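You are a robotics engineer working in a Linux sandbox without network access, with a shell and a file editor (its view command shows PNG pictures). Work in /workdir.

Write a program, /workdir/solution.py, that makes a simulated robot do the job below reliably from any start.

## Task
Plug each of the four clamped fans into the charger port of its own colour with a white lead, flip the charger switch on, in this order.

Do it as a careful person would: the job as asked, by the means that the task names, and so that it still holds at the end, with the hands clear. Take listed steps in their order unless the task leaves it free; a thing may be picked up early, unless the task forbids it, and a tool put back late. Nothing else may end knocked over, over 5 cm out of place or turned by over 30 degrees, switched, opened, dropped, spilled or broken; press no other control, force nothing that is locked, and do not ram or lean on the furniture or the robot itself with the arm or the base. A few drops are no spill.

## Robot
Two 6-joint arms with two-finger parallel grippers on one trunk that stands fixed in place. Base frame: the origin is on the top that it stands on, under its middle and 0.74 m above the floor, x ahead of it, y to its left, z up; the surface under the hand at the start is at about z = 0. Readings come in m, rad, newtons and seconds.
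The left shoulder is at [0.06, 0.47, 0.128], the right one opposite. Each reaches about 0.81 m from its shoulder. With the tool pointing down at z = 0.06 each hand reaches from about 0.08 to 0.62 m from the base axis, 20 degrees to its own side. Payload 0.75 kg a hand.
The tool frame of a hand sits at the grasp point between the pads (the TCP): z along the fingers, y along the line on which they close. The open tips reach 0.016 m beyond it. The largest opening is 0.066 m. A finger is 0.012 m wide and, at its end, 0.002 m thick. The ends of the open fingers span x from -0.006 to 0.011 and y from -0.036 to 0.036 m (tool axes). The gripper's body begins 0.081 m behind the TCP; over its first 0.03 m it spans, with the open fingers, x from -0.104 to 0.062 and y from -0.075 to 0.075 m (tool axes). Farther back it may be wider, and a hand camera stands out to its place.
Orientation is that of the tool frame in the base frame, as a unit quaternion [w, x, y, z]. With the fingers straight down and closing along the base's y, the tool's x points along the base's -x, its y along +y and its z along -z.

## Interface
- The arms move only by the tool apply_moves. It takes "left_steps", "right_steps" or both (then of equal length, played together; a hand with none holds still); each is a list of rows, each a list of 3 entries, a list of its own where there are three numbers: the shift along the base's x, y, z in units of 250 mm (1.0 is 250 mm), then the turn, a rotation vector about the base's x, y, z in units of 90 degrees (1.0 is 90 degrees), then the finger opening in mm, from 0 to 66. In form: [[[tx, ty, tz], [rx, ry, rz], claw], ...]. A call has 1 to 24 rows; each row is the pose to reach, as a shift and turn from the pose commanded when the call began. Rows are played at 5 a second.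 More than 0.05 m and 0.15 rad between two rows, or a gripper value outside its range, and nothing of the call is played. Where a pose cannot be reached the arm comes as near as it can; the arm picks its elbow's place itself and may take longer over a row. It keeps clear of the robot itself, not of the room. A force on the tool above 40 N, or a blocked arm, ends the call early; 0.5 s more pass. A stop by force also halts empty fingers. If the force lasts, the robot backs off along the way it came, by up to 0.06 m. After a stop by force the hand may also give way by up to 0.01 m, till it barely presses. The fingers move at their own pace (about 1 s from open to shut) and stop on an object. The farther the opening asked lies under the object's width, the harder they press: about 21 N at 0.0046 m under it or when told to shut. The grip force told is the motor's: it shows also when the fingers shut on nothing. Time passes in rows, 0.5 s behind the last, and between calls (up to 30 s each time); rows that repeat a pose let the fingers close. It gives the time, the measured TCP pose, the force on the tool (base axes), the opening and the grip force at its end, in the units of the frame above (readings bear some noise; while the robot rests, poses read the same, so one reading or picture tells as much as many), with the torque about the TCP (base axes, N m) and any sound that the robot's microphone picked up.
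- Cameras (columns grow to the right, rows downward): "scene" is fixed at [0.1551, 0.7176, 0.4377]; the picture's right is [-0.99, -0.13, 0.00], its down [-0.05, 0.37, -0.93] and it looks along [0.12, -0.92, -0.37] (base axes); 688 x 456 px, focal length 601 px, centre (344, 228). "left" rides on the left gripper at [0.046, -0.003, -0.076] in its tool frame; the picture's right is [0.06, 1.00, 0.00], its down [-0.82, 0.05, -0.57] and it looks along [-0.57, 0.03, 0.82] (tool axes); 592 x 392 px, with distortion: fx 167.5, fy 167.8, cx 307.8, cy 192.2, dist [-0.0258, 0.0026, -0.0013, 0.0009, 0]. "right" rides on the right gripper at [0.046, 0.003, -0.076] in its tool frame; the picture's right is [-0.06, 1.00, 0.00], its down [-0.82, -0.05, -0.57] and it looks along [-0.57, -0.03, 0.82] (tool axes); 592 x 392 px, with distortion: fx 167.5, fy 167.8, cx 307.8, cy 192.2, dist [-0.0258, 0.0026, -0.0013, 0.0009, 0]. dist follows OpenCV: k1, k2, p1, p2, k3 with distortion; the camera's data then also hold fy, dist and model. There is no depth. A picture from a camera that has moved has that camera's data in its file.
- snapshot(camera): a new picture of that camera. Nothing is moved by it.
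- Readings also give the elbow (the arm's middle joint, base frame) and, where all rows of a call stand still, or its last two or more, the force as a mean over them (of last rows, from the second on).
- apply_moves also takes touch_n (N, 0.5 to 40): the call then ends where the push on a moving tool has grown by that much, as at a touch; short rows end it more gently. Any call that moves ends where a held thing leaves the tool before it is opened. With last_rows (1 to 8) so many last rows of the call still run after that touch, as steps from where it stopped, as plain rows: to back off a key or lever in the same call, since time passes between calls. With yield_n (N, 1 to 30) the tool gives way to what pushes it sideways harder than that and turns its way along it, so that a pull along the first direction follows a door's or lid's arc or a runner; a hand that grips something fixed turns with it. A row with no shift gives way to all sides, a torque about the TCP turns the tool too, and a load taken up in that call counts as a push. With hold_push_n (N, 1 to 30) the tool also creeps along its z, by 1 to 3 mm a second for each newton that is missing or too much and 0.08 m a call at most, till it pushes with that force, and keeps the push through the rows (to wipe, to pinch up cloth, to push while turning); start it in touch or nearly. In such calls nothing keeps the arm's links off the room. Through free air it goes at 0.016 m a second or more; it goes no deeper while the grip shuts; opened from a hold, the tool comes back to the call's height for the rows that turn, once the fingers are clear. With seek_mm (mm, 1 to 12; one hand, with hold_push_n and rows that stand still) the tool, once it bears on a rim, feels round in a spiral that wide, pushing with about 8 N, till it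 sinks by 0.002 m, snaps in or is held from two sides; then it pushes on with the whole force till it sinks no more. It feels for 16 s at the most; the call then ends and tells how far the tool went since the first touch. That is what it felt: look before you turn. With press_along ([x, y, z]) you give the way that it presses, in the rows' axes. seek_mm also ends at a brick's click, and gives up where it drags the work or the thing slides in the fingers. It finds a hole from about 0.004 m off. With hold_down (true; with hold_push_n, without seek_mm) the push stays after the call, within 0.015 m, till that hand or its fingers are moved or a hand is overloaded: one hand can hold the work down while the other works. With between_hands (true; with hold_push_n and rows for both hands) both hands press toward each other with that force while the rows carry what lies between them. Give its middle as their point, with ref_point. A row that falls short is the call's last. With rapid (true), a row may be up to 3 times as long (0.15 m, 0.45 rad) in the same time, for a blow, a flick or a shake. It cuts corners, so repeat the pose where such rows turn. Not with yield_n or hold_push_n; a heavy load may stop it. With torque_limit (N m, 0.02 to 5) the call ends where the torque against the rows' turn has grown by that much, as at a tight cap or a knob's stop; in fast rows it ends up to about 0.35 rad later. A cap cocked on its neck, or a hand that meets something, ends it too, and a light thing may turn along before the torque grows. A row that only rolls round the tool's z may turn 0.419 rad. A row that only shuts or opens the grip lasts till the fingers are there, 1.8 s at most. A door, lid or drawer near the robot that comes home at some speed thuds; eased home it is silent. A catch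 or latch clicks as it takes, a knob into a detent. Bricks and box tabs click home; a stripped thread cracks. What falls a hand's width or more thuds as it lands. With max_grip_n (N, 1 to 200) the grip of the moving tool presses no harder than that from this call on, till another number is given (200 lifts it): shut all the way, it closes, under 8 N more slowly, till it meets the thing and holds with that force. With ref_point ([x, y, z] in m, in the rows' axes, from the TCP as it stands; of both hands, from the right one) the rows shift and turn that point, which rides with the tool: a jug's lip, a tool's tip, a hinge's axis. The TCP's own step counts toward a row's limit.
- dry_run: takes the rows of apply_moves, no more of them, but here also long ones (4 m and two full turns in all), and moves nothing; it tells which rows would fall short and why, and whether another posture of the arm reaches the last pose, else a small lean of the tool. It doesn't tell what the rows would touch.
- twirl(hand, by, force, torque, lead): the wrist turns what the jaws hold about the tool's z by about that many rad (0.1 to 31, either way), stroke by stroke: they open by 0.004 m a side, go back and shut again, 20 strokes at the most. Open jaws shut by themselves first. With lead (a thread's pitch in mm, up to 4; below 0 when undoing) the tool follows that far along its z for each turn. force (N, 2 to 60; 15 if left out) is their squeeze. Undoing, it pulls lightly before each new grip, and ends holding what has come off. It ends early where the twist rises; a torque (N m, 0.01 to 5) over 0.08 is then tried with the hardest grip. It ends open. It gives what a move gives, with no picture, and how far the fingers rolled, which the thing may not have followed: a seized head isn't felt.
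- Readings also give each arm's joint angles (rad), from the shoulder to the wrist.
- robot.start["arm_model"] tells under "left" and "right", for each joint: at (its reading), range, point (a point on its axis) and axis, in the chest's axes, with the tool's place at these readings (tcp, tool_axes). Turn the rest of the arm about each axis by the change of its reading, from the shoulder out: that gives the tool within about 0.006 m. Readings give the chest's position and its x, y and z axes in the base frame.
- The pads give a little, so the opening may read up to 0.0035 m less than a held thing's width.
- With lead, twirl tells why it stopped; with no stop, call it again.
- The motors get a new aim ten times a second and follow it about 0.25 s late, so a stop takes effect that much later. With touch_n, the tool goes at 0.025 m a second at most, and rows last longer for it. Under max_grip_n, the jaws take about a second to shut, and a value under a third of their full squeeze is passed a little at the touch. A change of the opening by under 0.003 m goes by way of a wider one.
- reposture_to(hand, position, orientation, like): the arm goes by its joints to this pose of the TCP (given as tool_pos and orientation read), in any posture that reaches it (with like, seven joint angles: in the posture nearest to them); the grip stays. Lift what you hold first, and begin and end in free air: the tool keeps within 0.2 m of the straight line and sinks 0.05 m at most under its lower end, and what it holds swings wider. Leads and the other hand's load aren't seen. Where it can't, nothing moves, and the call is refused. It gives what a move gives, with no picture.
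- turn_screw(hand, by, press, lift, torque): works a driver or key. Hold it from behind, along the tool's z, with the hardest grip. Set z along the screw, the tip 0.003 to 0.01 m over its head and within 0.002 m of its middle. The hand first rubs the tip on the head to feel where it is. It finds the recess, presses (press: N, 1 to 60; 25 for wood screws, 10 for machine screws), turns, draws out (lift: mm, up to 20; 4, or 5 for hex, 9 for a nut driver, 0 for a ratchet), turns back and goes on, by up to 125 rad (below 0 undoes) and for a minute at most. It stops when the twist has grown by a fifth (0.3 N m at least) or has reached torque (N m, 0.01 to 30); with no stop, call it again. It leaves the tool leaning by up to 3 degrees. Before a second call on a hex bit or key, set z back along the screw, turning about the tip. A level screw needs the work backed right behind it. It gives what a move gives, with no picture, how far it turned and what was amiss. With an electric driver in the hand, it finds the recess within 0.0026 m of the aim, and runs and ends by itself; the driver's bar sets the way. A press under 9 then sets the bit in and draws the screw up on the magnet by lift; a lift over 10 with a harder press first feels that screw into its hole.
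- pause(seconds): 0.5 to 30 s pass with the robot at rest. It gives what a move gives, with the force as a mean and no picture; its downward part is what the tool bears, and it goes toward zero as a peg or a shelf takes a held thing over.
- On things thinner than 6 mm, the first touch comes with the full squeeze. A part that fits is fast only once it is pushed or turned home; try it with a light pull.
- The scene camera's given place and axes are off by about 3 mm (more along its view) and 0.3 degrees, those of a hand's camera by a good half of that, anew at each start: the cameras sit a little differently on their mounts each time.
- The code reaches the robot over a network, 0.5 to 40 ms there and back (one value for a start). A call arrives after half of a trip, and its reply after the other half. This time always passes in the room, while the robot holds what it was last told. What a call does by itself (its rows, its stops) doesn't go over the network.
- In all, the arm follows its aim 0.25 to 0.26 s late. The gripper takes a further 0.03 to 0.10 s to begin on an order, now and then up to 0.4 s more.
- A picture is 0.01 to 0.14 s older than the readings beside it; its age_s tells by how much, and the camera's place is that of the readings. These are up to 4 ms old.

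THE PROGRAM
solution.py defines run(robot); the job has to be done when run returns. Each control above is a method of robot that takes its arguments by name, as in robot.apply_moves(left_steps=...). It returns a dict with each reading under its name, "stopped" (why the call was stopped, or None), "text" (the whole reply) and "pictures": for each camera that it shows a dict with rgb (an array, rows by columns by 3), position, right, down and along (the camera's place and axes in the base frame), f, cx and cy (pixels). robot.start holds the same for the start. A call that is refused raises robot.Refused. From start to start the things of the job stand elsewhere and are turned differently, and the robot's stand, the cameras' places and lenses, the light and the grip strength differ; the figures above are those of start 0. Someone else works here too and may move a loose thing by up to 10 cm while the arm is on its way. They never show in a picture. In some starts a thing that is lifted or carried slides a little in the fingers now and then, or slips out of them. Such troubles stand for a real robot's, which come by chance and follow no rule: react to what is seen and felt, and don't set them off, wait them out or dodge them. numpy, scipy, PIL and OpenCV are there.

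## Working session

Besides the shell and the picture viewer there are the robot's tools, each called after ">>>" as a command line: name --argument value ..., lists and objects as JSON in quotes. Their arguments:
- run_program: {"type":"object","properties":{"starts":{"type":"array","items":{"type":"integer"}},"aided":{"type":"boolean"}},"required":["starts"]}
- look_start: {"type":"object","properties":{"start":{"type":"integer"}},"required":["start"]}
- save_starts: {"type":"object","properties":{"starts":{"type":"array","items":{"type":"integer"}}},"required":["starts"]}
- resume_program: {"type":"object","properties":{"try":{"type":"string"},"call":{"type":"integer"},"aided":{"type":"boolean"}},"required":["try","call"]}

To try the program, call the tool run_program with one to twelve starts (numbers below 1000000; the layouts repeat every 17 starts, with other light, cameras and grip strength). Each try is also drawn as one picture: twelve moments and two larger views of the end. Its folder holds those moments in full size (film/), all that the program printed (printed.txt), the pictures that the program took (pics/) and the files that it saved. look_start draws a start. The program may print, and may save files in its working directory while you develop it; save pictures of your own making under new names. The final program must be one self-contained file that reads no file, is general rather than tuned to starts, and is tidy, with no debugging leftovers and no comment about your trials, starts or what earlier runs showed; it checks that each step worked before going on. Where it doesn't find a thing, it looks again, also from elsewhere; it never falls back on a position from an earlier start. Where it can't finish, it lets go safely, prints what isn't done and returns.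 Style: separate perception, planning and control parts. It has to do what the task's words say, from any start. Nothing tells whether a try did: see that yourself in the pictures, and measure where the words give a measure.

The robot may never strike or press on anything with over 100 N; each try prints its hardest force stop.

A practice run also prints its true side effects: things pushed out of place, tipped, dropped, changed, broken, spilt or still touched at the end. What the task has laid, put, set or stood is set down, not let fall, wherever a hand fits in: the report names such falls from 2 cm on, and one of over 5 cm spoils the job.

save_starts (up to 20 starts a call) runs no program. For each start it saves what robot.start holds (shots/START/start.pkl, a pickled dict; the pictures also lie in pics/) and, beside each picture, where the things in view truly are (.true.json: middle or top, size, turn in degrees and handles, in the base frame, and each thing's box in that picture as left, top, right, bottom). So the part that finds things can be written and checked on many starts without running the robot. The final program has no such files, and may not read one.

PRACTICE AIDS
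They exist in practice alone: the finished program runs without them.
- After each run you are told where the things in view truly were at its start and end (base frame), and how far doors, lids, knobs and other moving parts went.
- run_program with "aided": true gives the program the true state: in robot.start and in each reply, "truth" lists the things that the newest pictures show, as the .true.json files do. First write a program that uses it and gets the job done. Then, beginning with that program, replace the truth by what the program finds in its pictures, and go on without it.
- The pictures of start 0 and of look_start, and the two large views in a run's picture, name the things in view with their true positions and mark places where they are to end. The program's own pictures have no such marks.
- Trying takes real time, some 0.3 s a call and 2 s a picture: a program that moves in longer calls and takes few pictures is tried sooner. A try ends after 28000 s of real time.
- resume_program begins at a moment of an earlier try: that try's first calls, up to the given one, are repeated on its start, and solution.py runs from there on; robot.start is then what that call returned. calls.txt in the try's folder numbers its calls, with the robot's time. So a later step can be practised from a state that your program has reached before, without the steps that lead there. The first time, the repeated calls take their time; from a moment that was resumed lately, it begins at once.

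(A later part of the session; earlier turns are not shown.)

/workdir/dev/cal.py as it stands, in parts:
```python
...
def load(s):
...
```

```bash
cd /workdir; cat src/00_head.py src/10_shapes.py
```

```text
"""Plug each clamped fan into the charger port of its colour, then switch the charger on.

The hand cameras are fitted to the known shapes of the charger and the fans. That tells where
these stand and calibrates both arms, which then put in one plug after another under sight.
"""
from collections import namedtuple
from dataclasses import dataclass
from itertools import permutations, product

import cv2
import numpy as np
from scipy import ndimage

MM = 0.001
SIDES = ("left", "right")


class Trouble(Exception):
    """A step did not work; the message says what was seen or felt."""


# ======================================================================================
# Geometry
# ======================================================================================

def pose(turn=None, at=(0.0, 0.0, 0.0)):
    out = np.eye(4)
    if turn is not None:
        out[:3, :3] = turn
    out[:3, 3] = at
    return out


def rotation(vector):
    return cv2.Rodrigues(np.asarray(vector, float))[0]


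def rotation_vector(turn):
    return cv2.Rodrigues(np.ascontiguousarray(turn))[0].ravel()


def nearest_rotation(matrix):
    left, _, right = np.linalg.svd(matrix)
    return left @ right


def from_quaternion(quaternion):
    w, axis = quaternion[0], np.asarray(quaternion[1:], float)
    size = np.linalg.norm(axis)
    return rotation(axis / max(size, 1e-12) * 2 * np.arctan2(size, w))


def shift(x=0.0, y=0.0, z=0.0):
    return pose(at=(x, y, z))


def twist(vector):
    """The pose made of a shift (first three numbers) and a rotation vector (last three)."""
    return pose(rotation(vector[3:]), vector[:3])


def untwist(placed):
    return np.r_[placed[:3, 3], rotation_vector(placed[:3, :3])]


def on_table(x, y, heading, z=0.0):
    return pose(rotation((0, 0, heading)), (x, y, z))


def inverse(placed):
    return pose(placed[:3, :3].T, -placed[:3, :3].T @ placed[:3, 3])


def carry(placed, points):
    return np.asarray(points, float) @ placed[:3, :3].T + placed[:3, 3]


def gap(target, start):
    """Shift and rotation vector, in base axes, that take one pose to another."""
    return np.r_[target[:3, 3] - start[:3, 3], rotation_vector(target[:3, :3] @ start[:3, :3].T)]


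def heading_of(placed):
    return np.arctan2(placed[1, 0], placed[0, 0])


def wrap(angle):
    return (angle + np.pi) % (2 * np.pi) - np.pi


def unit(vectors):
    return vectors / (np.linalg.norm(vectors, axis=-1, keepdims=True) + 1e-12)


def hand_pose(at, heading=0.0, lean=0.0):
    """The tool pointing down, leaned so that the fingers point towards the heading."""
    down = np.diag([-1.0, 1.0, -1.0])
    return pose(rotation((0, 0, heading)) @ rotation((0, -lean, 0)) @ down, at)


class Kinematics:
    """One arm's joints, from the model that the robot gives."""

    def __init__(self, model, chest):
        self.used = [k for k, axis in enumerate(model["axis"]) if np.linalg.norm(axis) > 0.5]
        self.zero = np.array(model["at"])[self.used]
        self.limits = np.array(model["range"])[self.used]
        self.points = carry(chest, np.array(model["point"])[self.used])
        self.axes = unit(np.array(model["axis"])[self.used]) @ chest[:3, :3].T
        self.tool = chest @ pose(nearest_rotation(np.array(model["tool_axes"]).T), model["tcp"])

    def _links(self, joints):
        links = [np.eye(4)]
        for axis, point, angle in zip(self.axes, self.points, joints - self.zero):
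            turn = rotation(axis * angle)
            links.append(links[-1] @ pose(turn, point - turn @ point))
        return np.array(links)

    def forward(self, joints):
        return self._links(joints)[-1] @ self.tool

    def jacobian(self, joints):
        links = self._links(joints)
        tool = links[-1] @ self.tool
        axes = np.einsum("kij,kj->ki", links[:-1, :3, :3], self.axes)
        return np.vstack([np.cross(axes, tool[:3, 3] - self._pivots(links)).T, axes.T]), tool

    def _pivots(self, links):
        return np.einsum("kij,kj->ki", links[:-1, :3, :3], self.points) + links[:-1, :3, 3]

    def pivots(self, joints):
        return self._pivots(self._links(joints))

    def solve(self, target, near):
        """Joint angles for a tool pose, found from a nearby posture, and whether they reach it."""
        joints = np.array(near, float)
        for _ in range(40):
            jacobian, tool = self.jacobian(joints)
            miss = gap(target, tool)
            if np.abs(miss).max() < 1e-6:
                return joints, True
            step = np.linalg.solve(jacobian.T @ jacobian + 1e-5 * np.eye(6), jacobian.T @ miss)
            joints = np.clip(joints + step * min(1.0, 0.4 / np.abs(step).max()), *self.limits.T)
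        return joints, False


# ======================================================================================
# Perception: what the things look like
# ======================================================================================

GREEN, WHITE, PINK, PURPLE, YELLOW, BLUE, BROWN, RED, HOLE, BLACK = (1 << k for k in range(10))
COLOURS = {"pink": PINK, "purple": PURPLE, "yellow": YELLOW, "blue": BLUE}
COLOURED = PINK | PURPLE | YELLOW | BLUE

# A straight edge: its ends, a way that leads out of the thing, the radius of its rounding,
# and the colours that may be seen on its inner and outer side.
Edge = namedtuple("Edge", "start end outward radius inside outside")


class Block:
    """A box with rounded edges; what shows of it is its outline."""

    def __init__(self, low, high, radius, inside, outside):
        self.low, self.high = (np.array(low) + radius) * MM, (np.array(high) - radius) * MM
        self.look = radius * MM, inside, outside

    def edges(self, eye):
        for along, first, second in product(range(3), (-1, 1), (-1, 1)):
            i, j = (along + 1) % 3, (along + 2) % 3
            outward = np.zeros(3)
            outward[[i, j]] = first, second
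            start = np.where(outward > 0, self.high, self.low)
            facing = outward * (eye - start) > 0
            if facing[i] != facing[j]:
                end = start.copy()
                start[along], end[along] = self.low[along] + 0.7 * MM, self.high[along] - 0.7 * MM
                yield Edge(start, end, outward, *self.look)


class Patch:
    """A rectangle on a face, given by its middle and two half sides (first x second: outward)."""

    def __init__(self, middle, first, second, inside, outside, corner):
        self.middle, self.first, self.second = (np.array(v) * MM for v in (middle, first, second))
        self.look = 0.0, inside, outside
        self.corner = corner * MM

    def edges(self, eye):
        if unit(eye - self.middle) @ unit(np.cross(self.first, self.second)) < 0.15:
            return
        for sign, (out, along) in product((-1, 1), permutations((self.first, self.second))):
            along = along - unit(along) * self.corner
            middle = self.middle + sign * out
            yield Edge(middle - along, middle + along, sign * out, *self.look)


class Line:
    """An edge that shows from wherever it is looked at."""

    def __init__(self, start, end, outward, inside, outside):
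        self.edge = Edge(np.array(start) * MM, np.array(end) * MM, np.array(outward, float),
                         0.0, inside, outside)

    def edges(self, eye):
        yield self.edge


# Sizes in mm. The charger and a fan have their origin on the table under the middle of the face
# with the sockets, x into that face, z up. A plug has it in the middle of its body, x to its tip.
CHARGER_HALF_WIDTH, CHARGER_DEPTH, CHARGER_HEIGHT = 95.15, 90.4, 59.6
PORT_PLACES, PORT_HEIGHT, PORT_HALF = (63.0, 21.0, -21.0, -63.0), 32.4, (6.55, 2.8)
FAN_SOCKET_HEIGHT, FAN_SOCKET_HALF = 48.9, (4.8, 1.7)
FAN_HALF_WIDTH, FAN_HANDLE_TOP, PLATE_HALF_WIDTH = 21.25, 61.4, 41.8
PLUG_HALF_LENGTH, SLEEVE_LENGTH, CABLE_RADIUS = 13.0, 7.0, 1.8

PlugKind = namedtuple("PlugKind", "name half_width half_height blade blade_half")
WIDE = PlugKind("wide", 8.5, 4.85, 9.0, (6.0, 2.25))
NARROW = PlugKind("narrow", 6.5, 4.35, 7.0, (4.2, 1.3))


def charger_shape(port_colours):
    shape = [Block((0, -CHARGER_HALF_WIDTH, 0), (CHARGER_DEPTH, CHARGER_HALF_WIDTH, CHARGER_HEIGHT),
                   3.0, WHITE, GREEN | BROWN)]
    for y, name in zip(PORT_PLACES, port_colours):
        colour = COLOURS[name]
        shape += [
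            Patch((0, y, 36.0), (0, 0, 19.6), (0, 18.0, 0), colour, WHITE, 3.0),
            Patch((0, y, PORT_HEIGHT), (0, 0, PORT_HALF[1]), (0, PORT_HALF[0], 0), HOLE, colour, 1.0),
            Patch((9.8, y, CHARGER_HEIGHT), (8.15, 0, 0), (0, 17.9, 0), colour, WHITE, 2.0)]
    return shape


def fan_shape(name):
    colour = COLOURS[name]
    return [
        Patch((0, 0, FAN_SOCKET_HEIGHT), (0, 0, FAN_SOCKET_HALF[1]), (0, FAN_SOCKET_HALF[0], 0),
              HOLE, colour, 0.7),
        Block((0, -FAN_HALF_WIDTH, 36.9), (45, FAN_HALF_WIDTH, FAN_HANDLE_TOP), 5.4,
              colour, GREEN | BROWN | WHITE),
        Block((12.3, -PLATE_HALF_WIDTH, 0), (199, PLATE_HALF_WIDTH, 5.8), 0.0, BROWN, GREEN),
        Line((40.2, -28, 5.8), (40.2, 28, 5.8), (0, 0, -1), WHITE, BROWN)]


def plug_shape(kind, behind=GREEN):
    half = np.array([PLUG_HALF_LENGTH, kind.half_width, kind.half_height])
    return [Block(-half, half, 1.15, WHITE, behind)]


FINGER_TIP_REAR, FINGER_TIP_FRONT = (7.3, 0.0, 16.9), (-1.5, 0.0, 16.8)


def finger_shape(opening):
    """The fingers' outline near their tips, in the tool frame."""
    shape = []
    for side in (-1, 1):
        for start, end, outward in ((FINGER_TIP_REAR, FINGER_TIP_FRONT, (0, -1, 0.3)),
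                                    (FINGER_TIP_FRONT, (-20.07, 5.12, -34.31), (-1, -1, 0)),
                                    ((8.35, 2.29, 16.13), (16.48, 20.19, -24.83), (1, 0, 0.3))):
            mirror, apart = np.array([1, side, 1]), np.array([0, side * opening / MM / 2, 0])
            shape.append(Line(start * mirror + apart, end * mirror + apart, outward * mirror,
                              BLACK, GREEN | WHITE | COLOURED))
    return shape
```

```bash
cd /workdir; cat src/20_picture.py src/30_map.py
```

```text
# ======================================================================================
# Perception: pictures
# ======================================================================================

def white_balance(rgb):
    """Channel gains that make the bright, pale parts of a picture grey."""
    pixels = rgb.reshape(-1, 3).astype(np.float32)
    most, least = pixels.max(1), pixels.min(1)
    pale = pixels[(most - least < 0.27 * most) & (most > 110) & (most < 250)]
    if len(pale) < 200:
        return np.ones(3, np.float32)
    return 1 / np.median(pale / pale.mean(1, keepdims=True), axis=0)


def name_colours(image):
    """For each pixel, the set of colours (as bits) that it may have."""
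    hue, sat, val = cv2.split(cv2.cvtColor(cv2.GaussianBlur(image, (0, 0), 0.6) / 255,
                                           cv2.COLOR_RGB2HSV))
    tests = {
        GREEN: (hue > 110) & (hue < 178) & (sat > 0.14) & (val > 0.1),
        WHITE: (sat < 0.16) & (val > 0.3),
        PINK: (hue > 310) & (hue < 356) & (sat > 0.16) & (sat < 0.6) & (val > 0.28),
        PURPLE: (hue > 235) & (hue < 290) & (sat > 0.16) & (val > 0.25),
        YELLOW: (hue > 42) & (hue < 72) & (sat > 0.3) & (val > 0.28),
        BLUE: (hue > 188) & (hue < 222) & (sat > 0.28) & (val > 0.25),
        BROWN: ((hue < 38) | (hue > 352)) & (sat > 0.22) & (val < 0.6) & (val > 0.08),
        RED: ((hue < 14) | (hue > 348)) & (sat > 0.58) & (val > 0.35),
        HOLE: val < 0.6 * cv2.dilate(val, np.ones((9, 9))),
        BLACK: (val < 0.3) & (sat < 0.45)}
    names = np.zeros(hue.shape, np.int16)
    for colour, passed in tests.items():
        names[passed] |= colour
    return names


# Model points (in the thing's own frame) matched to edges in a picture: where each edge was
# found, its normal in the picture, and how many points were looked for.
Matches = namedtuple("Matches", "points pixels normals tried")


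class Picture:
    """One picture, with the camera's pose as read and as it is believed to be."""

    def __init__(self, data, gains):
        self.image = data["rgb"].astype(np.float32) * gains.astype(np.float32)
        self.colours = name_colours(self.image)
        self.read_pose = pose(nearest_rotation(np.c_[data["right"], data["down"], data["along"]]),
                              data["position"])
        self.pose = self.read_pose
        self.focal = np.array([data["f"], data.get("fy", data["f"])], float)
        self.centre = np.array([data["cx"], data["cy"]], float)
        self.distortion = np.array(data.get("dist", np.zeros(5)), float)
        self.size = np.array(self.colours.shape[::-1])

    def depth(self, points):
        return (points - self.pose[:3, 3]) @ self.pose[:3, 2]

    def project(self, points):
        local = (points - self.pose[:3, 3]) @ self.pose[:3, :3]
        flat = np.clip(local[..., :2] / np.maximum(local[..., 2:], 1e-4), -3, 3)
        x, y = flat[..., 0], flat[..., 1]
        k1, k2, p1, p2, k3 = self.distortion
        r2 = x * x + y * y
        scale = 1 + r2 * (k1 + r2 * (k2 + r2 * k3))
        return np.stack([x * scale + 2 * p1 * x * y + p2 * (r2 + 2 * x * x),
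                         y * scale + p1 * (r2 + 2 * y * y) + 2 * p2 * x * y], -1) * self.focal + self.centre

    def inside(self, points, border=4):
        pixels = self.project(points)
        return (self.depth(points) > 0.02) & (pixels > border).all(-1) & (pixels < self.size - 1 - border).all(-1)

    def on_plane(self, pixels, height):
        """Where the rays through these pixels meet a level plane."""
        matrix = np.array([[self.focal[0], 0, self.centre[0]], [0, self.focal[1], self.centre[1]], [0, 0, 1]])
        flat = cv2.undistortPoints(np.array(pixels, float).reshape(-1, 1, 2), matrix, self.distortion)[:, 0]
        rays = np.c_[flat, np.ones(len(flat))] @ self.pose[:3, :3].T
        return self.pose[:3, 3] + rays * ((height - self.pose[2, 3]) / np.minimum(rays[:, 2:], -1e-6))

    def sample(self, layer, points, smooth=cv2.INTER_NEAREST):
        """A layer's values where a 2-D array of points shows; 0 outside the picture."""
        pixels = np.where(self.inside(points, 0)[..., None], self.project(points), -9).astype(np.float32)
        return cv2.remap(layer, pixels[..., 0], pixels[..., 1], smooth)

    def slopes(self, points, normals):
        """How fast each point's image crosses its edge as the point moves (pixels per metre)."""
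        here = self.project(points)
        return np.stack([((self.project(points + step) - here) * normals).sum(1) / 1e-5
                         for step in 1e-5 * np.eye(3)], 1)

    def match(self, shape, placed, reach, spacing=2.5):
        """Look for a shape's edges within `reach` pixels of where it is expected."""
        eye = carry(inverse(placed), self.pose[:3, 3])
        edges = [edge for part in shape for edge in part.edges(eye)]
        if not edges:
            return Matches(np.zeros((0, 3)), np.zeros((0, 2)), np.zeros((0, 2)), 0)
        start, end, outward, radius, inside, outside = map(np.array, zip(*edges))
        lengths = np.linalg.norm(self.project(carry(placed, start)) - self.project(carry(placed, end)), axis=1)
        counts = np.clip(lengths / spacing, 1, 30).astype(int)
        which = np.repeat(np.arange(len(edges)), counts)
        part = np.concatenate([(np.arange(count) + 0.5) / count for count in counts])
        along = (end - start)[which]
        points = start[which] + along * part[:, None]
        across = unit(np.cross(along, points - eye))
        across *= np.sign((across * outward[which]).sum(1))[:, None]
        points = points + across * radius[which, None]

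        pixels = self.project(carry(placed, points))
        tangent = unit(self.project(carry(placed, points + 0.01 * along)) - pixels)
        normals = np.c_[tangent[:, 1], -tangent[:, 0]]
        outwards = self.project(carry(placed, points + 1e-4 * across)) - pixels
        normals *= np.sign((outwards * normals).sum(1))[:, None]
        offsets, found = self._find_steps(pixels, normals, inside[which], outside[which], reach)
        shown = self.inside(carry(placed, points))
        found &= shown
        return Matches(points[found], (pixels + normals * offsets[:, None])[found], normals[found], shown.sum())

    def _find_steps(self, pixels, normals, inside, outside, reach):
        """Along each normal, the sharpest nearby step from the inner to the outer colour."""
        offsets = np.arange(-reach - 3, reach + 3.01, 0.5)
        lines = (pixels[:, None] + normals[:, None] * offsets[None, :, None]).astype(np.float32)
        values = cv2.remap(self.image, lines[..., 0], lines[..., 1], cv2.INTER_CUBIC)
        names = cv2.remap(self.colours, lines[..., 0], lines[..., 1], cv2.INTER_NEAREST)
        steep = np.zeros(names.shape)
        steep[:, 2:-2] = np.linalg.norm(values[:, 4:] - values[:, :-4], axis=2)

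        def moved(rows, by):
            return rows[..., 6 + by:len(offsets) - 6 + by]

        before, here, after = moved(steep, -1), moved(steep, 0), moved(steep, 1)
        fits = (moved(names, -2) | moved(names, -3) | moved(names, -4)) & inside[:, None] > 0
        fits &= (moved(names, 3) | moved(names, 4) | moved(names, 5)) & outside[:, None] > 0
        fits &= (here >= before) & (here > after) & (here > 12)
        score = fits * here * np.exp(-(moved(offsets, 0) / reach) ** 2)
        best = np.arange(len(score)), score.argmax(1)
        bend = np.minimum(before[best] - 2 * here[best] + after[best], -1e-6)
        fine = np.clip(0.25 * (before[best] - after[best]) / bend, -0.25, 0.25)
        return moved(offsets, 0)[best[1]] + fine, score[best] > 0

    def misses(self, matches, placed):
        """For each match, how far (pixels) the found edge lies beyond the model's."""
        return ((matches.pixels - self.project(carry(placed, matches.points))) * matches.normals).sum(1)


def edge_weights(misses, reach):
    """Weights (1 / pixels squared) that let stray matches count for little."""
    scale = max(0.4, reach / 5)
    return 1 / (1 + (misses / scale) ** 2) / (1.5 * scale) ** 2


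def narrowing(reach):
    """Search ranges, in pixels, from a given one down to the finest."""
    ranges = []
    while reach > 2.6:
        ranges.append(round(reach * 2) / 2)
        reach *= 0.6
    return ranges + [2.0, 2.0]


# A fitted pose, the share of the looked-for edge points that agree with it, and their number.
Fit = namedtuple("Fit", "pose share count")


def fit_pose(picture, shape, expected, spread, reach, start=None):
    """Fit a shape to a picture; `spread` is the doubt in its pose, in its own axes."""
    stiffness = np.diag(1 / np.asarray(spread, float) ** 2)
    change = np.zeros(6) if start is None else untwist(inverse(expected) @ start)
    for now in narrowing(reach):
        matches = picture.match(shape, expected @ twist(change), now, spacing=1.5)
        for _ in range(3):
            placed = expected @ twist(change)
            misses = picture.misses(matches, placed)
            slopes = picture.slopes(carry(placed, matches.points), matches.normals) @ expected[:3, :3]
            rows = np.c_[slopes, np.cross(matches.points @ rotation(change[3:]).T, slopes)]
            weighted = rows.T * edge_weights(misses, now)
            change = change + np.linalg.solve(weighted @ rows + stiffness, weighted @ misses - stiffness @ change)
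    placed = expected @ twist(change)
    good = int((np.abs(picture.misses(matches, placed)) < 0.8).sum())
    return Fit(placed, good / max(matches.tried, 1), good)


# ======================================================================================
# Perception: where the fixed things stand, and where the hands truly are
# ======================================================================================

class Calibration:
    """A Kalman filter over the arms' errors and the places of the charger and the fans.

    An arm's error is an offset of its foot, of each joint and of its hand, and a small rest that
    changes with the posture.
    """

    FOOT, JOINTS, HAND, REST = (slice(6 * k, 6 * k + 6) for k in range(4))
    ARM_SPREAD = np.repeat([5 * MM, 0.012, 0.03, 0.045, 1.5 * MM, 0.01, 0.3 * MM, 0.0025], 3)
    THINGS = ("charger", *COLOURS)

    def __init__(self, kinematics):
        self.kinematics = kinematics
        self.index = {side: np.arange(24) + 24 * k for k, side in enumerate(SIDES)}
        self.index.update({name: np.arange(3) + 48 + 3 * k for k, name in enumerate(self.THINGS)})
        self.state = np.zeros(48 + 3 * len(self.THINGS))
        self.mounts = {}
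        self.shapes = {}
        self.last_joints = {}
        self.forget()

    def forget(self):
        """Drop what the pictures have told, but keep the best guess as a place to start from."""
        self.mean = np.r_[np.zeros(48), self.state[48:]]
        spread = np.r_[self.ARM_SPREAD, self.ARM_SPREAD, np.tile([0.04, 0.04, 0.2], len(self.THINGS))]
        self.covariance = np.diag(spread ** 2)

    def add(self, name, shape, place):
        self.shapes[name] = shape
        self.state[self.index[name]] = self.mean[self.index[name]] = place

    def thing(self, name):
        return on_table(*self.state[self.index[name]])

    def doubt(self, name):
        """How well a thing's place is known against the charger's, in metres."""
        both = np.r_[self.index[name][:2], self.index["charger"][:2]]
        apart = np.array([[1, 0, -1, 0], [0, 1, 0, -1]])
        return np.sqrt(np.trace(apart @ self.covariance[np.ix_(both, both)] @ apart.T))

    def _foot(self, side, errors):
        shoulder = shift(*self.kinematics[side].points[1])
        return shoulder @ twist(errors[self.FOOT]) @ inverse(shoulder)

    def _hand(self, side, joints, errors):
        return (self._foot(side, errors) @ self.kinematics[side].forward(joints + errors[self.JOINTS])
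                @ twist(errors[self.HAND] + errors[self.REST]))

    def hand(self, side, joints):
        """Where the hand truly is at these joint readings."""
        return self._hand(side, joints, self.state[self.index[side]])

    def joints(self, side, target, near):
        """The joint readings at which the hand truly has this pose, and whether there are any."""
        errors = self.state[self.index[side]]
        plain = inverse(self._foot(side, errors)) @ target @ inverse(twist(errors[self.HAND] + errors[self.REST]))
        joints, reached = self.kinematics[side].solve(plain, near + errors[self.JOINTS])
        return joints - errors[self.JOINTS], reached

    def _camera(self, picture):
        """Set the picture's pose from the state; give how each of the arm's errors moves it."""
        errors, mount = self.state[self.index[picture.side]], self.mounts[picture.side]
        picture.hand = self._hand(picture.side, picture.joints, errors)
        picture.pose = picture.hand @ mount
        return np.array([gap(self._hand(picture.side, picture.joints, errors + step) @ mount, picture.pose)
                         for step in 1e-4 * np.eye(24)]).T / 1e-4

    def place(self, picture):
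        picture.hand = self.hand(picture.side, picture.joints)
        picture.pose = picture.hand @ self.mounts[picture.side]

    def _rows(self, picture, camera, name, matches):
        """The misses of a thing's matches and how they depend on the state."""
        placed = self.thing(name)
        points = carry(placed, matches.points)
        slopes = picture.slopes(points, matches.normals)
        rows = np.zeros((len(points), len(self.state)))
        rows[:, self.index[picture.side]] = np.c_[-slopes, np.cross(slopes, points - picture.pose[:3, 3])] @ camera
        rows[:, self.index[name]] = np.c_[slopes[:, :2], np.cross(points - placed[:3, 3], slopes)[:, 2]]
        return picture.misses(matches, placed), rows

    def _age(self, picture):
        """Let the posture-bound rest fade by how far the arm has moved since its last picture."""
        moved = np.abs(picture.joints - self.last_joints.get(picture.side, picture.joints)).max()
        self.last_joints[picture.side] = picture.joints
        kept = 0.95 * np.exp(-moved / 0.4)
        rest = self.index[picture.side][self.REST]
        self.state[rest] *= kept
        self.mean[rest] *= kept
        self.covariance[rest, :] *= kept
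        self.covariance[:, rest] *= kept
        self.covariance[rest, rest] += (1 - kept ** 2) * self.ARM_SPREAD[self.REST] ** 2

    def _settle(self, picture, matched, reach, prior, steps):
        for _ in range(steps):
            camera = self._camera(picture)
            misses, rows = map(np.concatenate, zip(*(self._rows(picture, camera, name, matches)
                                                     for name, matches in matched.items())))
            weighted = rows.T * edge_weights(misses, reach)
            information = prior + weighted @ rows
            self.state = self.state + np.linalg.solve(
                information, weighted @ misses + prior @ (self.mean - self.state))
        return information, misses

    def learn(self, picture, reach=3.0, sightings=None):
        """Take in a picture and set its pose. Give the number of edge points that agreed.

        `sightings` are rough matches that tell which thing is which before the edges are sought.
        """
        self._age(picture)
        before, prior = self.state.copy(), np.linalg.inv(self.covariance)
        if sightings:
            self._settle(picture, sightings, 25.0, prior, 5)
        for now in narrowing(reach):
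            self.place(picture)
            matched = {name: picture.match(shape, self.thing(name), now) for name, shape in self.shapes.items()}
            information, misses = self._settle(picture, matched, now, prior, 2)
        good = int((np.abs(misses) < 0.8).sum())
        picture.surprise = (self.state - self.mean) @ prior @ (self.state - self.mean)
        if good < 25 or good < 0.55 * len(misses) or picture.surprise > 120:
            self.state, good = before, 0
        else:
            self.mean, self.covariance = self.state.copy(), np.linalg.inv(information)
        self.place(picture)
        return good


def camera_mount(pictures, nominal):
    """Where a camera truly sits on its hand, from the fingers' outline in its pictures."""
    found = []
    for picture in pictures:
        kept, picture.pose = picture.pose, nominal
        fit = fit_pose(picture, finger_shape(picture.opening), np.eye(4), [2 * MM] * 3 + [0.003] * 3, 10)
        picture.pose = kept
        if fit.count >= 60:
            found.append(untwist(fit.pose))
    if not found:
        raise Trouble("the fingers don't show in the hand camera's pictures")
    return inverse(twist(np.median(found, axis=0))) @ nominal
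```

```bash
cd /workdir; cat dev/lib0.py dev/show.py dev/t_map.py solution.py; cat shots/0/pics/000_scene.true.json | head -c 3500
```

```text
import numpy as np, pickle, time, os
from scipy.spatial.transform import Rotation as Rot
np.set_printoptions(suppress=True,linewidth=200)
def qR(q): return Rot.from_quat([q[1],q[2],q[3],q[0]]).as_matrix()
DOWN=np.diag([-1.,1,-1])
def tool(yaw=0,tilt=0):
    return Rot.from_euler('z',yaw,degrees=True).as_matrix()@Rot.from_euler('y',-tilt,degrees=True).as_matrix()@DOWN
LOG=[]
class Arm:
    def __init__(s,robot,side):
        s.r=robot; s.side=side
        s.p=np.array(robot.start[side+'_tool_pos']); s.R=qR(robot.start[side+'_orientation']); s.g=66; s.o=robot.start
    def go(s,p=None,R=None,g=None,step=0.04,hold=1,quiet=False,**kw):
        p=s.p if p is None else np.array(p,float); R=s.R if R is None else R; g=s.g if g is None else g
        d=p-s.p; w=Rot.from_matrix(R@s.R.T).as_rotvec()
        n=int(max(1,np.ceil(np.linalg.norm(d)/step),np.ceil(np.linalg.norm(w)/0.13)))
        rows=[[list(d*k/n/0.25),list(w*k/n/(np.pi/2)),g] for k in list(range(1,n+1))+[n]*hold]
        o=s.r.apply_moves(**{s.side+'_steps':rows},**kw)
        s.p,s.R,s.g=p,R,g
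        e=Rot.from_matrix(qR(o[s.side+'_orientation'])@R.T).as_rotvec(degrees=True)
        extra=[l for l in o['text'].split('\n') if not any(l.startswith(x) for x in ('time_s','left_','right_','chest','left joints','right joints'))]
        if not quiet: print(s.side,'cmd',p.round(4),'err',((np.array(o[s.side+'_tool_pos'])-p)*1000).round(1),e.round(2),'F',o[s.side+'_contact_force'],o['stopped'],'w',o[s.side+'_width'],o[s.side+'_gripper_force'],o['time_s'],extra)
        s.o=o
        return o
    def rel(s,d,**kw): return s.go(s.p+np.array(d,float),**kw)
    def pos(s): return np.array(s.o[s.side+'_tool_pos'])
    def snap(s,cam=None,tag=''):
        o=s.r.snapshot(camera=cam or s.side)
        print('snap',len(LOG),cam or s.side,tag)
        LOG.append((dict(s.o),dict(o),cam or s.side,tag))
        return o
def save():
    for a,b,c,d in LOG: a.pop('pictures',None)
    pickle.dump(LOG,open('log.pkl','wb'))

class Kin:
    def __init__(s,model,chest):
        keep=[i for i,a in enumerate(model['axis']) if np.linalg.norm(a)>0.5]; s.keep=keep
        s.at=np.array(model['at'])[keep]; s.range=np.array(model['range'])[keep]
        s.pt=np.array(model['point'])[keep]+chest; s.ax=np.array(model['axis'])[keep]; s.ax/=np.linalg.norm(s.ax,axis=1)[:,None]
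        s.tcp=np.array(model['tcp'])+chest
        U,_,V=np.linalg.svd(np.array(model['tool_axes']).T); s.R0=U@V
    def fk(s,q,jac=False):
        R=np.eye(3); t=np.zeros(3); A=[];P=[]
        for i in range(6):
            A.append(R@s.ax[i]); P.append(R@s.pt[i]+t)
            Ri=Rot.from_rotvec(s.ax[i]*(q[i]-s.at[i])).as_matrix()
            t=t+R@(s.pt[i]-Ri@s.pt[i]); R=R@Ri
        p=R@s.tcp+t; Rt=R@s.R0
        if not jac: return p,Rt
        A=np.array(A);P=np.array(P)
        return p,Rt,np.vstack([np.cross(A,p-P).T,A.T])
    def ik(s,p,R,q0):
        q=np.array(q0,float)
        for _ in range(40):
            pp,RR,J=s.fk(q,True)
            e=np.r_[p-pp,Rot.from_matrix(R@RR.T).as_rotvec()]
            if np.abs(e).max()<1e-6: break
            dq=np.linalg.solve(J.T@J+1e-6*np.eye(6),J.T@e); q+=dq*min(1,0.3/np.abs(dq).max())
        return q

EPOS=np.array([-2.5,-21,15,-7,-17,-4])*1e-3
ENEG=np.array([2.5,21,30,5,-6,6])*1e-3
class Servo(Arm):
    def __init__(s,robot,side):
        super().__init__(robot,side); s.K=Kin(robot.start['arm_model'][side],np.array(robot.start['chest position']))
    def meas(s): return np.array(s.o[s.side+'_tool_pos']),qR(s.o[s.side+'_orientation'])
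    def q(s): return s.K.ik(*s.meas(),np.array(s.o[s.side+'_joint angles'])[s.K.keep])
    def fine(s,p,R,n=4,tol=0.0005,verbose=False,**kw):
        qt=s.K.ik(np.array(p),R,s.q()); last=np.zeros(6)
        for it in range(n):
            q=s.q(); qc=s.K.ik(s.p,s.R,q); d=qt-q; e=q-qc
            if it and np.linalg.norm(s.pos()-p)<tol: break
            sg=np.sign(d)*(np.abs(d)>np.array([.5,.5,1,3,2,3])*1e-3)
            edge=np.where(sg>0,EPOS,ENEG)
            edge=np.where((sg==last)|(sg==0),e,edge)
            last=sg
            s.go(*s.K.fk(np.where(sg==0,qc,qt-edge)),quiet=True,**kw)
            if verbose: print('  fine',it,((s.pos()-p)*1000).round(1),((s.q()-qt)*1000).round(1))
def truth(o,name,near):
    T=[t for t in o['truth'] if t['name']==name]
    return min(T,key=lambda t:np.linalg.norm(np.array(t['centre'])-near))
import sys,pickle,cv2,numpy as np
sys.path.insert(0,'/workdir/dev')
from mont import mont
run=sys.argv[1]; idx=eval(sys.argv[2]); cols=int(sys.argv[3]); sc=float(sys.argv[4]); crop=eval(sys.argv[5]) if len(sys.argv)>5 else None
L=pickle.load(open(f'/workdir/runs/{run}/log.pkl','rb'))
ims=[]
for i in idx:
    p=list(L[i][1]['pictures'].values())[0]; im=p['rgb'][:,:,::-1].copy()
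    if crop: im=im[crop[1]:crop[3],crop[0]:crop[2]].copy()
    im=cv2.resize(im,None,fx=sc,fy=sc,interpolation=cv2.INTER_CUBIC)
    cv2.putText(im,f'{i} {L[i][3]}',(5,18),0,0.6,(0,255,255),2)
    ims.append(im)
mont(ims,cols,'/workdir/view/a.png')
import sys,pickle,time
exec(open('/workdir/src/00_head.py').read()+open('/workdir/src/10_shapes.py').read()+open('/workdir/src/20_picture.py').read()+open('/workdir/src/30_map.py').read())
np.set_printoptions(suppress=True,linewidth=200)
for s in (1,13):
    L=pickle.load(open(f'/workdir/runs/005_start{s}/log.pkl','rb')); st=pickle.load(open(f'/workdir/runs/005_start{s}/start.pkl','rb'))
    chest=pose(nearest_rotation(np.array(st['chest axes']).T),st['chest position'])
    kin={sd:Kinematics(st['arm_model'][sd],chest) for sd in SIDES}; C=Calibration(kin)
    sw=[t for t in st['truth'] if 'switch' in t['name']][0]['centre']; X=sw[0]-0.0555; Y=sw[1]+0.063
    C.add('charger',charger_shape(list(COLOURS)),(X,Y,0))
    for n,d in (('purple',.255),('yellow',.16),('pink',-.16),('blue',-.255)): C.add(n,fan_shape(n),(X,Y+d,0))
    G={sd:white_balance(st['pictures'][sd]['rgb']) for sd in SIDES}
    nom={sd:inverse(pose(from_quaternion(st[sd+'_orientation']),st[sd+'_tool_pos']))@Picture(st['pictures'][sd],G[sd]).read_pose for sd in SIDES}
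    P=[]
    for o,sn,sd,_ in L:
        if sd=='scene': continue
        p=Picture(sn['pictures'][sd],G[sd]); p.side=sd; p.opening=o[sd+'_width']
        p.joints=kin[sd].solve(p.read_pose@inverse(nom[sd]),np.array(o[sd+'_joint angles'])[kin[sd].used])[0]; P.append(p)
    for sd in SIDES: C.mounts[sd]=camera_mount([p for p in P if p.side==sd][:4],nom[sd]); print(sd,(untwist(C.mounts[sd]@inverse(nom[sd]))*1000).round(1))
    for k,p in enumerate(P):
        C.place(p); h=p.hand; t=time.time(); g=C.learn(p,20 if k in (0,1,17,18) else 5)
        print(s,k,p.side,g,'surprise',round(p.surprise,1),(gap(p.hand,h)*[1e3,1e3,1e3,57.3,57.3,57.3]).round(2),round(time.time()-t,2))
    print((C.state[48:].reshape(5,3)*1000).round(1))
import sys; sys.path.insert(0,'/workdir/dev')
from lib0 import *
def run(robot):
    L=Servo(robot,'left'); R=Servo(robot,'right')
    L.go([0.2,0.5,0.23],tool(),quiet=True)
    t=truth(robot.start,'wide plug',[0.384,-0.154,0]); c=np.array(t['centre']); yaw=t['yaw']+90
    u=np.array([np.cos(np.radians(yaw)),np.sin(np.radians(yaw)),0])
    Rg=tool(yaw,25); g=c-0.008*u
    R.go([g[0],g[1],0.07],Rg,g=34); R.fine([g[0],g[1],0.045],Rg,verbose=True); R.snap()
    R.fine([g[0],g[1],0.03],Rg,verbose=True); R.snap(); R.snap('scene')
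    for k in range(9):
        R.rel([0,0,-0.003])
    R.snap(); R.snap('scene')
    R.go(g=0,hold=0); o=R.snap(); print(truth(o,'wide plug',c))
    R.rel([0,0,0.06]); o=R.snap(); R.snap('scene'); print(truth(o,'wide plug',c))
    R.go([0.40,-0.143,0.06],tool(0,25)); o=R.snap(); print(truth(o,'wide plug',R.pos()))
    save()
{"time_s": 0.0, "things": [{"name": "charging lead", "centre": [0.244, 0.113, 0.002], "corners": [[0.189, 0.128, 0.002], [0.2, 0.07, 0.002], [0.333, 0.092, 0.005], [0.308, 0.179, 0.005]], "top_z": 0.005, "box": [265, 353, 384, 406]}, {"name": "wide plug", "centre": [0.351, 0.098, 0.005], "size": [0.017, 0.01, 0.042], "yaw": -74.0, "tilt": 90, "foot_top_z": [0.0, 0.01], "box": [231, 352, 265, 367]}, {"name": "narrow plug", "centre": [0.325, 0.184, 0.005], "size": [0.013, 0.009, 0.04], "yaw": -74.0, "tilt": 90, "foot_top_z": [0.0, 0.009], "box": [233, 398, 269, 413]}, {"name": "charging lead", "centre": [0.21, -0.088, 0.002], "corners": [[0.152, -0.112, 0.002], [0.285, -0.141, 0.005], [0.294, -0.051, 0.005], [0.165, -0.053, 0.002]], "top_z": 0.005, "box": [315, 278, 415, 317]}, {"name": "wide plug", "centre": [0.304, -0.143, 0.005], "size": [0.017, 0.01, 0.042], "yaw": -96.0, "tilt": 90, "foot_top_z": [0.0, 0.01], "box": [304, 272, 330, 283]}, {"name": "narrow plug", "centre": [0.312, -0.053, 0.005], "size": [0.013, 0.009, 0.04], "yaw": -96.0, "tilt": 90, "foot_top_z": [0.0, 0.009], "box": [289, 299, 315, 310]}, {"name": "charging lead", "centre": [0.313, -0.236, 0.002], "corners": [[0.259, -0.222, 0.002], [0.281, -0.287, 0.002], [0.405, -0.243, 0.005], [0.367, -0.162, 0.005]], "top_z": 0.005, "box": [272, 243, 356, 271]}, {"name": "wide plug", "centre": [0.384, -0.154, 0.005], "size": [0.017, 0.01, 0.042], "yaw": -65.0, "tilt": 90, "foot_top_z": [0.0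, 0.01], "box": [257, 266, 283, 277]}, {"name": "narrow plug", "centre": [0.421, -0.236, 0.005], "size": [0.013, 0.009, 0.04], "yaw": -65.0, "tilt": 90, "foot_top_z": [0.0, 0.009], "box": [250, 247, 272, 255]}, {"name": "charging lead", "centre": [0.243, -0.387, 0.002], "corners": [[0.189, -0.37, 0.002], [0.208, -0.436, 0.002], [0.334, -0.397, 0.005], [0.299, -0.314, 0.005]], "top_z": 0.005, "box": [325, 217, 400, 238]}, {"name": "wide plug", "centre": [0.317, -0.307, 0.005], "size": [0.017, 0.01, 0.042], "yaw": -67.0, "tilt": 90, "foot_top_z": [0.0, 0.01], "box": [313, 234, 336, 243]}, {"name": "narrow plug", "centre": [0.35, -0.391, 0.005], "size": [0.013, 0.009, 0.04], "yaw": -67.0, "tilt": 90, "foot_top_z": [0.0, 0.009], "box": [305, 218, 325, 225]}, {"name": "charger switch", "centre": [0.503, -0.143, 0.064], "moves": "turns", "axis": [0.0, 1.0, 0.0], "pivot": [0.504, -0.143, 0.063], "now": -0.0, "shut_open": [0.0, 24.0], "box": [187, 233, 204, 241]}, {"name": "control board", "centre": [0.263, 0.345, 0.032], "size": [0.064, 0.04, 0.035], "yaw": -90.0, "tilt": 0, "foot_top_z": [0.014, 0.049]}, {"name": "blue key", "centre": [0.353, 0.35, 0.006], "size": [0.011, 0.011, 0.011], "yaw": -90.0, "tilt": 0, "foot_top_z": [0.0, 0.011]}]}
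```

View /workdir/start0/pics/000_scene.png

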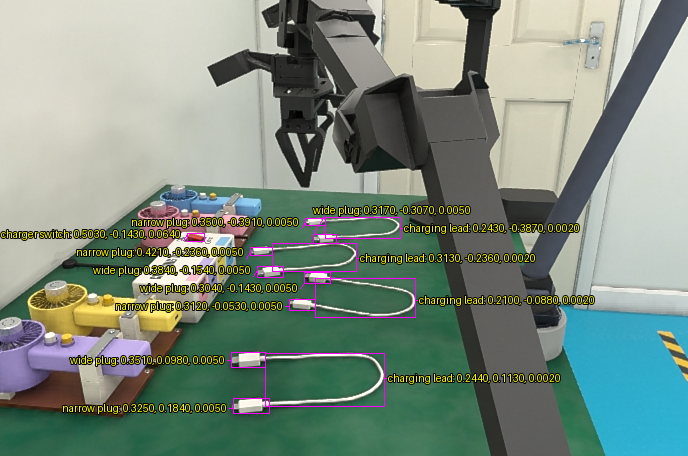

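View /workdir/start0/pics/000_right.png

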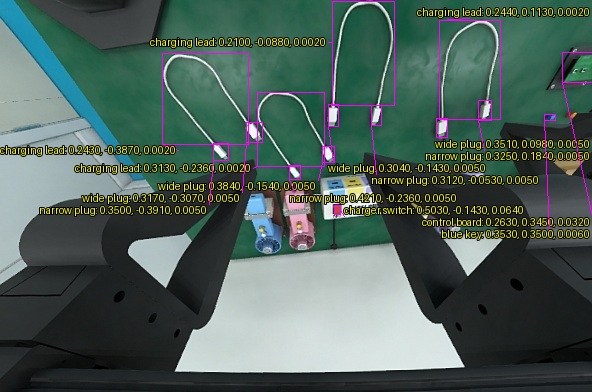

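```bash
cd /workdir; df -h . | tail -1; ls runs/006_start0 runs/006_start0/pics; cat runs/006_start0/calls.txt | head -20 | cut -c1-200; python3 - <<'E'
import pickle,cv2,numpy as np
L=pickle.load(open('/workdir/runs/006_start0/log.pkl','rb'))
o,sn,cam,tag=L[0]
print({k:(v if k not in('pictures','truth') else '...') for k,v in sn.items()})
p=sn['pictures'][cam]; print({k:v for k,v in p.items() if k!='rgb'})
print(o['text'])
import glob
for f in sorted(glob.glob('/workdir/runs/006_start0/pics/*.png'))[:6]:
    im=cv2.imread(f)[:,:,::-1]; print(f, im.shape==p['rgb'].shape and np.abs(im.astype(int)-p['rgb']).max())
D=pickle.load(open('/workdir/runs/004_start0/D.pkl','rb')); print(type(D),len(D),D[0] if isinstance(D,list) else D.keys())
E
```

```text
/dev/vda        252G  1.7G   80G   3% /
runs/006_start0:
calls.txt
film
film.png
log.pkl
pics
printed.txt
solution.py

runs/006_start0/pics:
000_left.json
000_left.png
000_right.json
000_right.png
000_scene.json
000_scene.png
005_right.json
005_right.png
010_right.json
010_right.png
011_scene.json
011_scene.png
022_right.json
022_right.png
023_scene.json
023_scene.png
025_right.json
025_right.png
027_right.json
027_right.png
028_scene.json
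028_scene.png
030_right.json
030_right.png
1 3.4 s apply_moves
2 5.5 s apply_moves
3 6.5 s apply_moves
4 6.5 s snapshot
5 7.4 s apply_moves
6 8.4 s apply_moves
7 9.3 s apply_moves
8 10.2 s apply_moves
9 10.2 s snapshot
10 10.3 s snapshot
11 11.2 s apply_moves
12 12.2 s apply_moves
13 13.1 s apply_moves
14 14.0 s apply_moves
15 14.9 s apply_moves
16 15.9 s apply_moves
17 16.8 s apply_moves
18 17.7 s apply_moves
19 18.7 s apply_moves
20 18.7 s snapshot
{'stopped': None, 'text': 'taken', 'taken': '', 'truth': '...', 'pictures': '...'}
{'position': array([ 0.3095, -0.1859,  0.0941]), 'right': array([-0.3736,  0.9272,  0.0269]), 'down': array([0.4719, 0.165 , 0.8661]), 'along': array([ 0.7986,  0.3363, -0.4992]), 'f': 167.5, 'cx': 307.8, 'cy': 192.2, 'fy': 167.8, 'dist': array([-0.0258,  0.0026, -0.0013,  0.0009,  0.    ]), 'model': 'radial', 'age_s': 0.044}
time_s: 6.5
left_tool_pos: [0.201, 0.5015, 0.2386]
left_orientation: [-0.002, -0.002, 1.0, -0.011]
left_contact_force: [4.2, -0.7, 1.1]
left_ft_torque: [0.1, -0.17, 0.05]
left_width: 0.0662
left_gripper_force: 0.0
left_joint angles: [-0.25, -0.71, 0.0, 2.135, 0.021, 1.728, -0.243]
left_elbow: [-0.0877, 0.4341, 0.3942]
right_tool_pos: [0.377, -0.1575, 0.0452]
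right_orientation: [0.212, -0.212, 0.953, 0.049]
right_contact_force: [2.0, 0.6, 3.9]
right_ft_torque: [-0.14, 0.12, -0.06]
right_width: 0.034
right_gripper_force: 0.0
right_joint angles: [0.853, 0.23, 0.0, 1.984, -0.332, 0.545, 0.667]
right_elbow: [0.1447, -0.3753, 0.4078]
right joints allow a turn about the tool's z of: [2.269, -3.665]
chest position: [0.0, 0.0, 0.1282]
chest axes: [[1.0, 0.0, 0.0], [0.0, 1.0, 0.0], [0.0, 0.0, 1.0]]
/workdir/runs/006_start0/pics/000_left.png 254
/workdir/runs/006_start0/pics/000_right.png 255
/workdir/runs/006_start0/pics/000_scene.png False
/workdir/runs/006_start0/pics/005_right.png 0
/workdir/runs/006_start0/pics/010_right.png 255
/workdir/runs/006_start0/pics/011_scene.png FalseTraceback (most recent call last):
  File "<stdin>", line 10, in <module>
AttributeError: 'tuple' object has no attribute 'keys'
```

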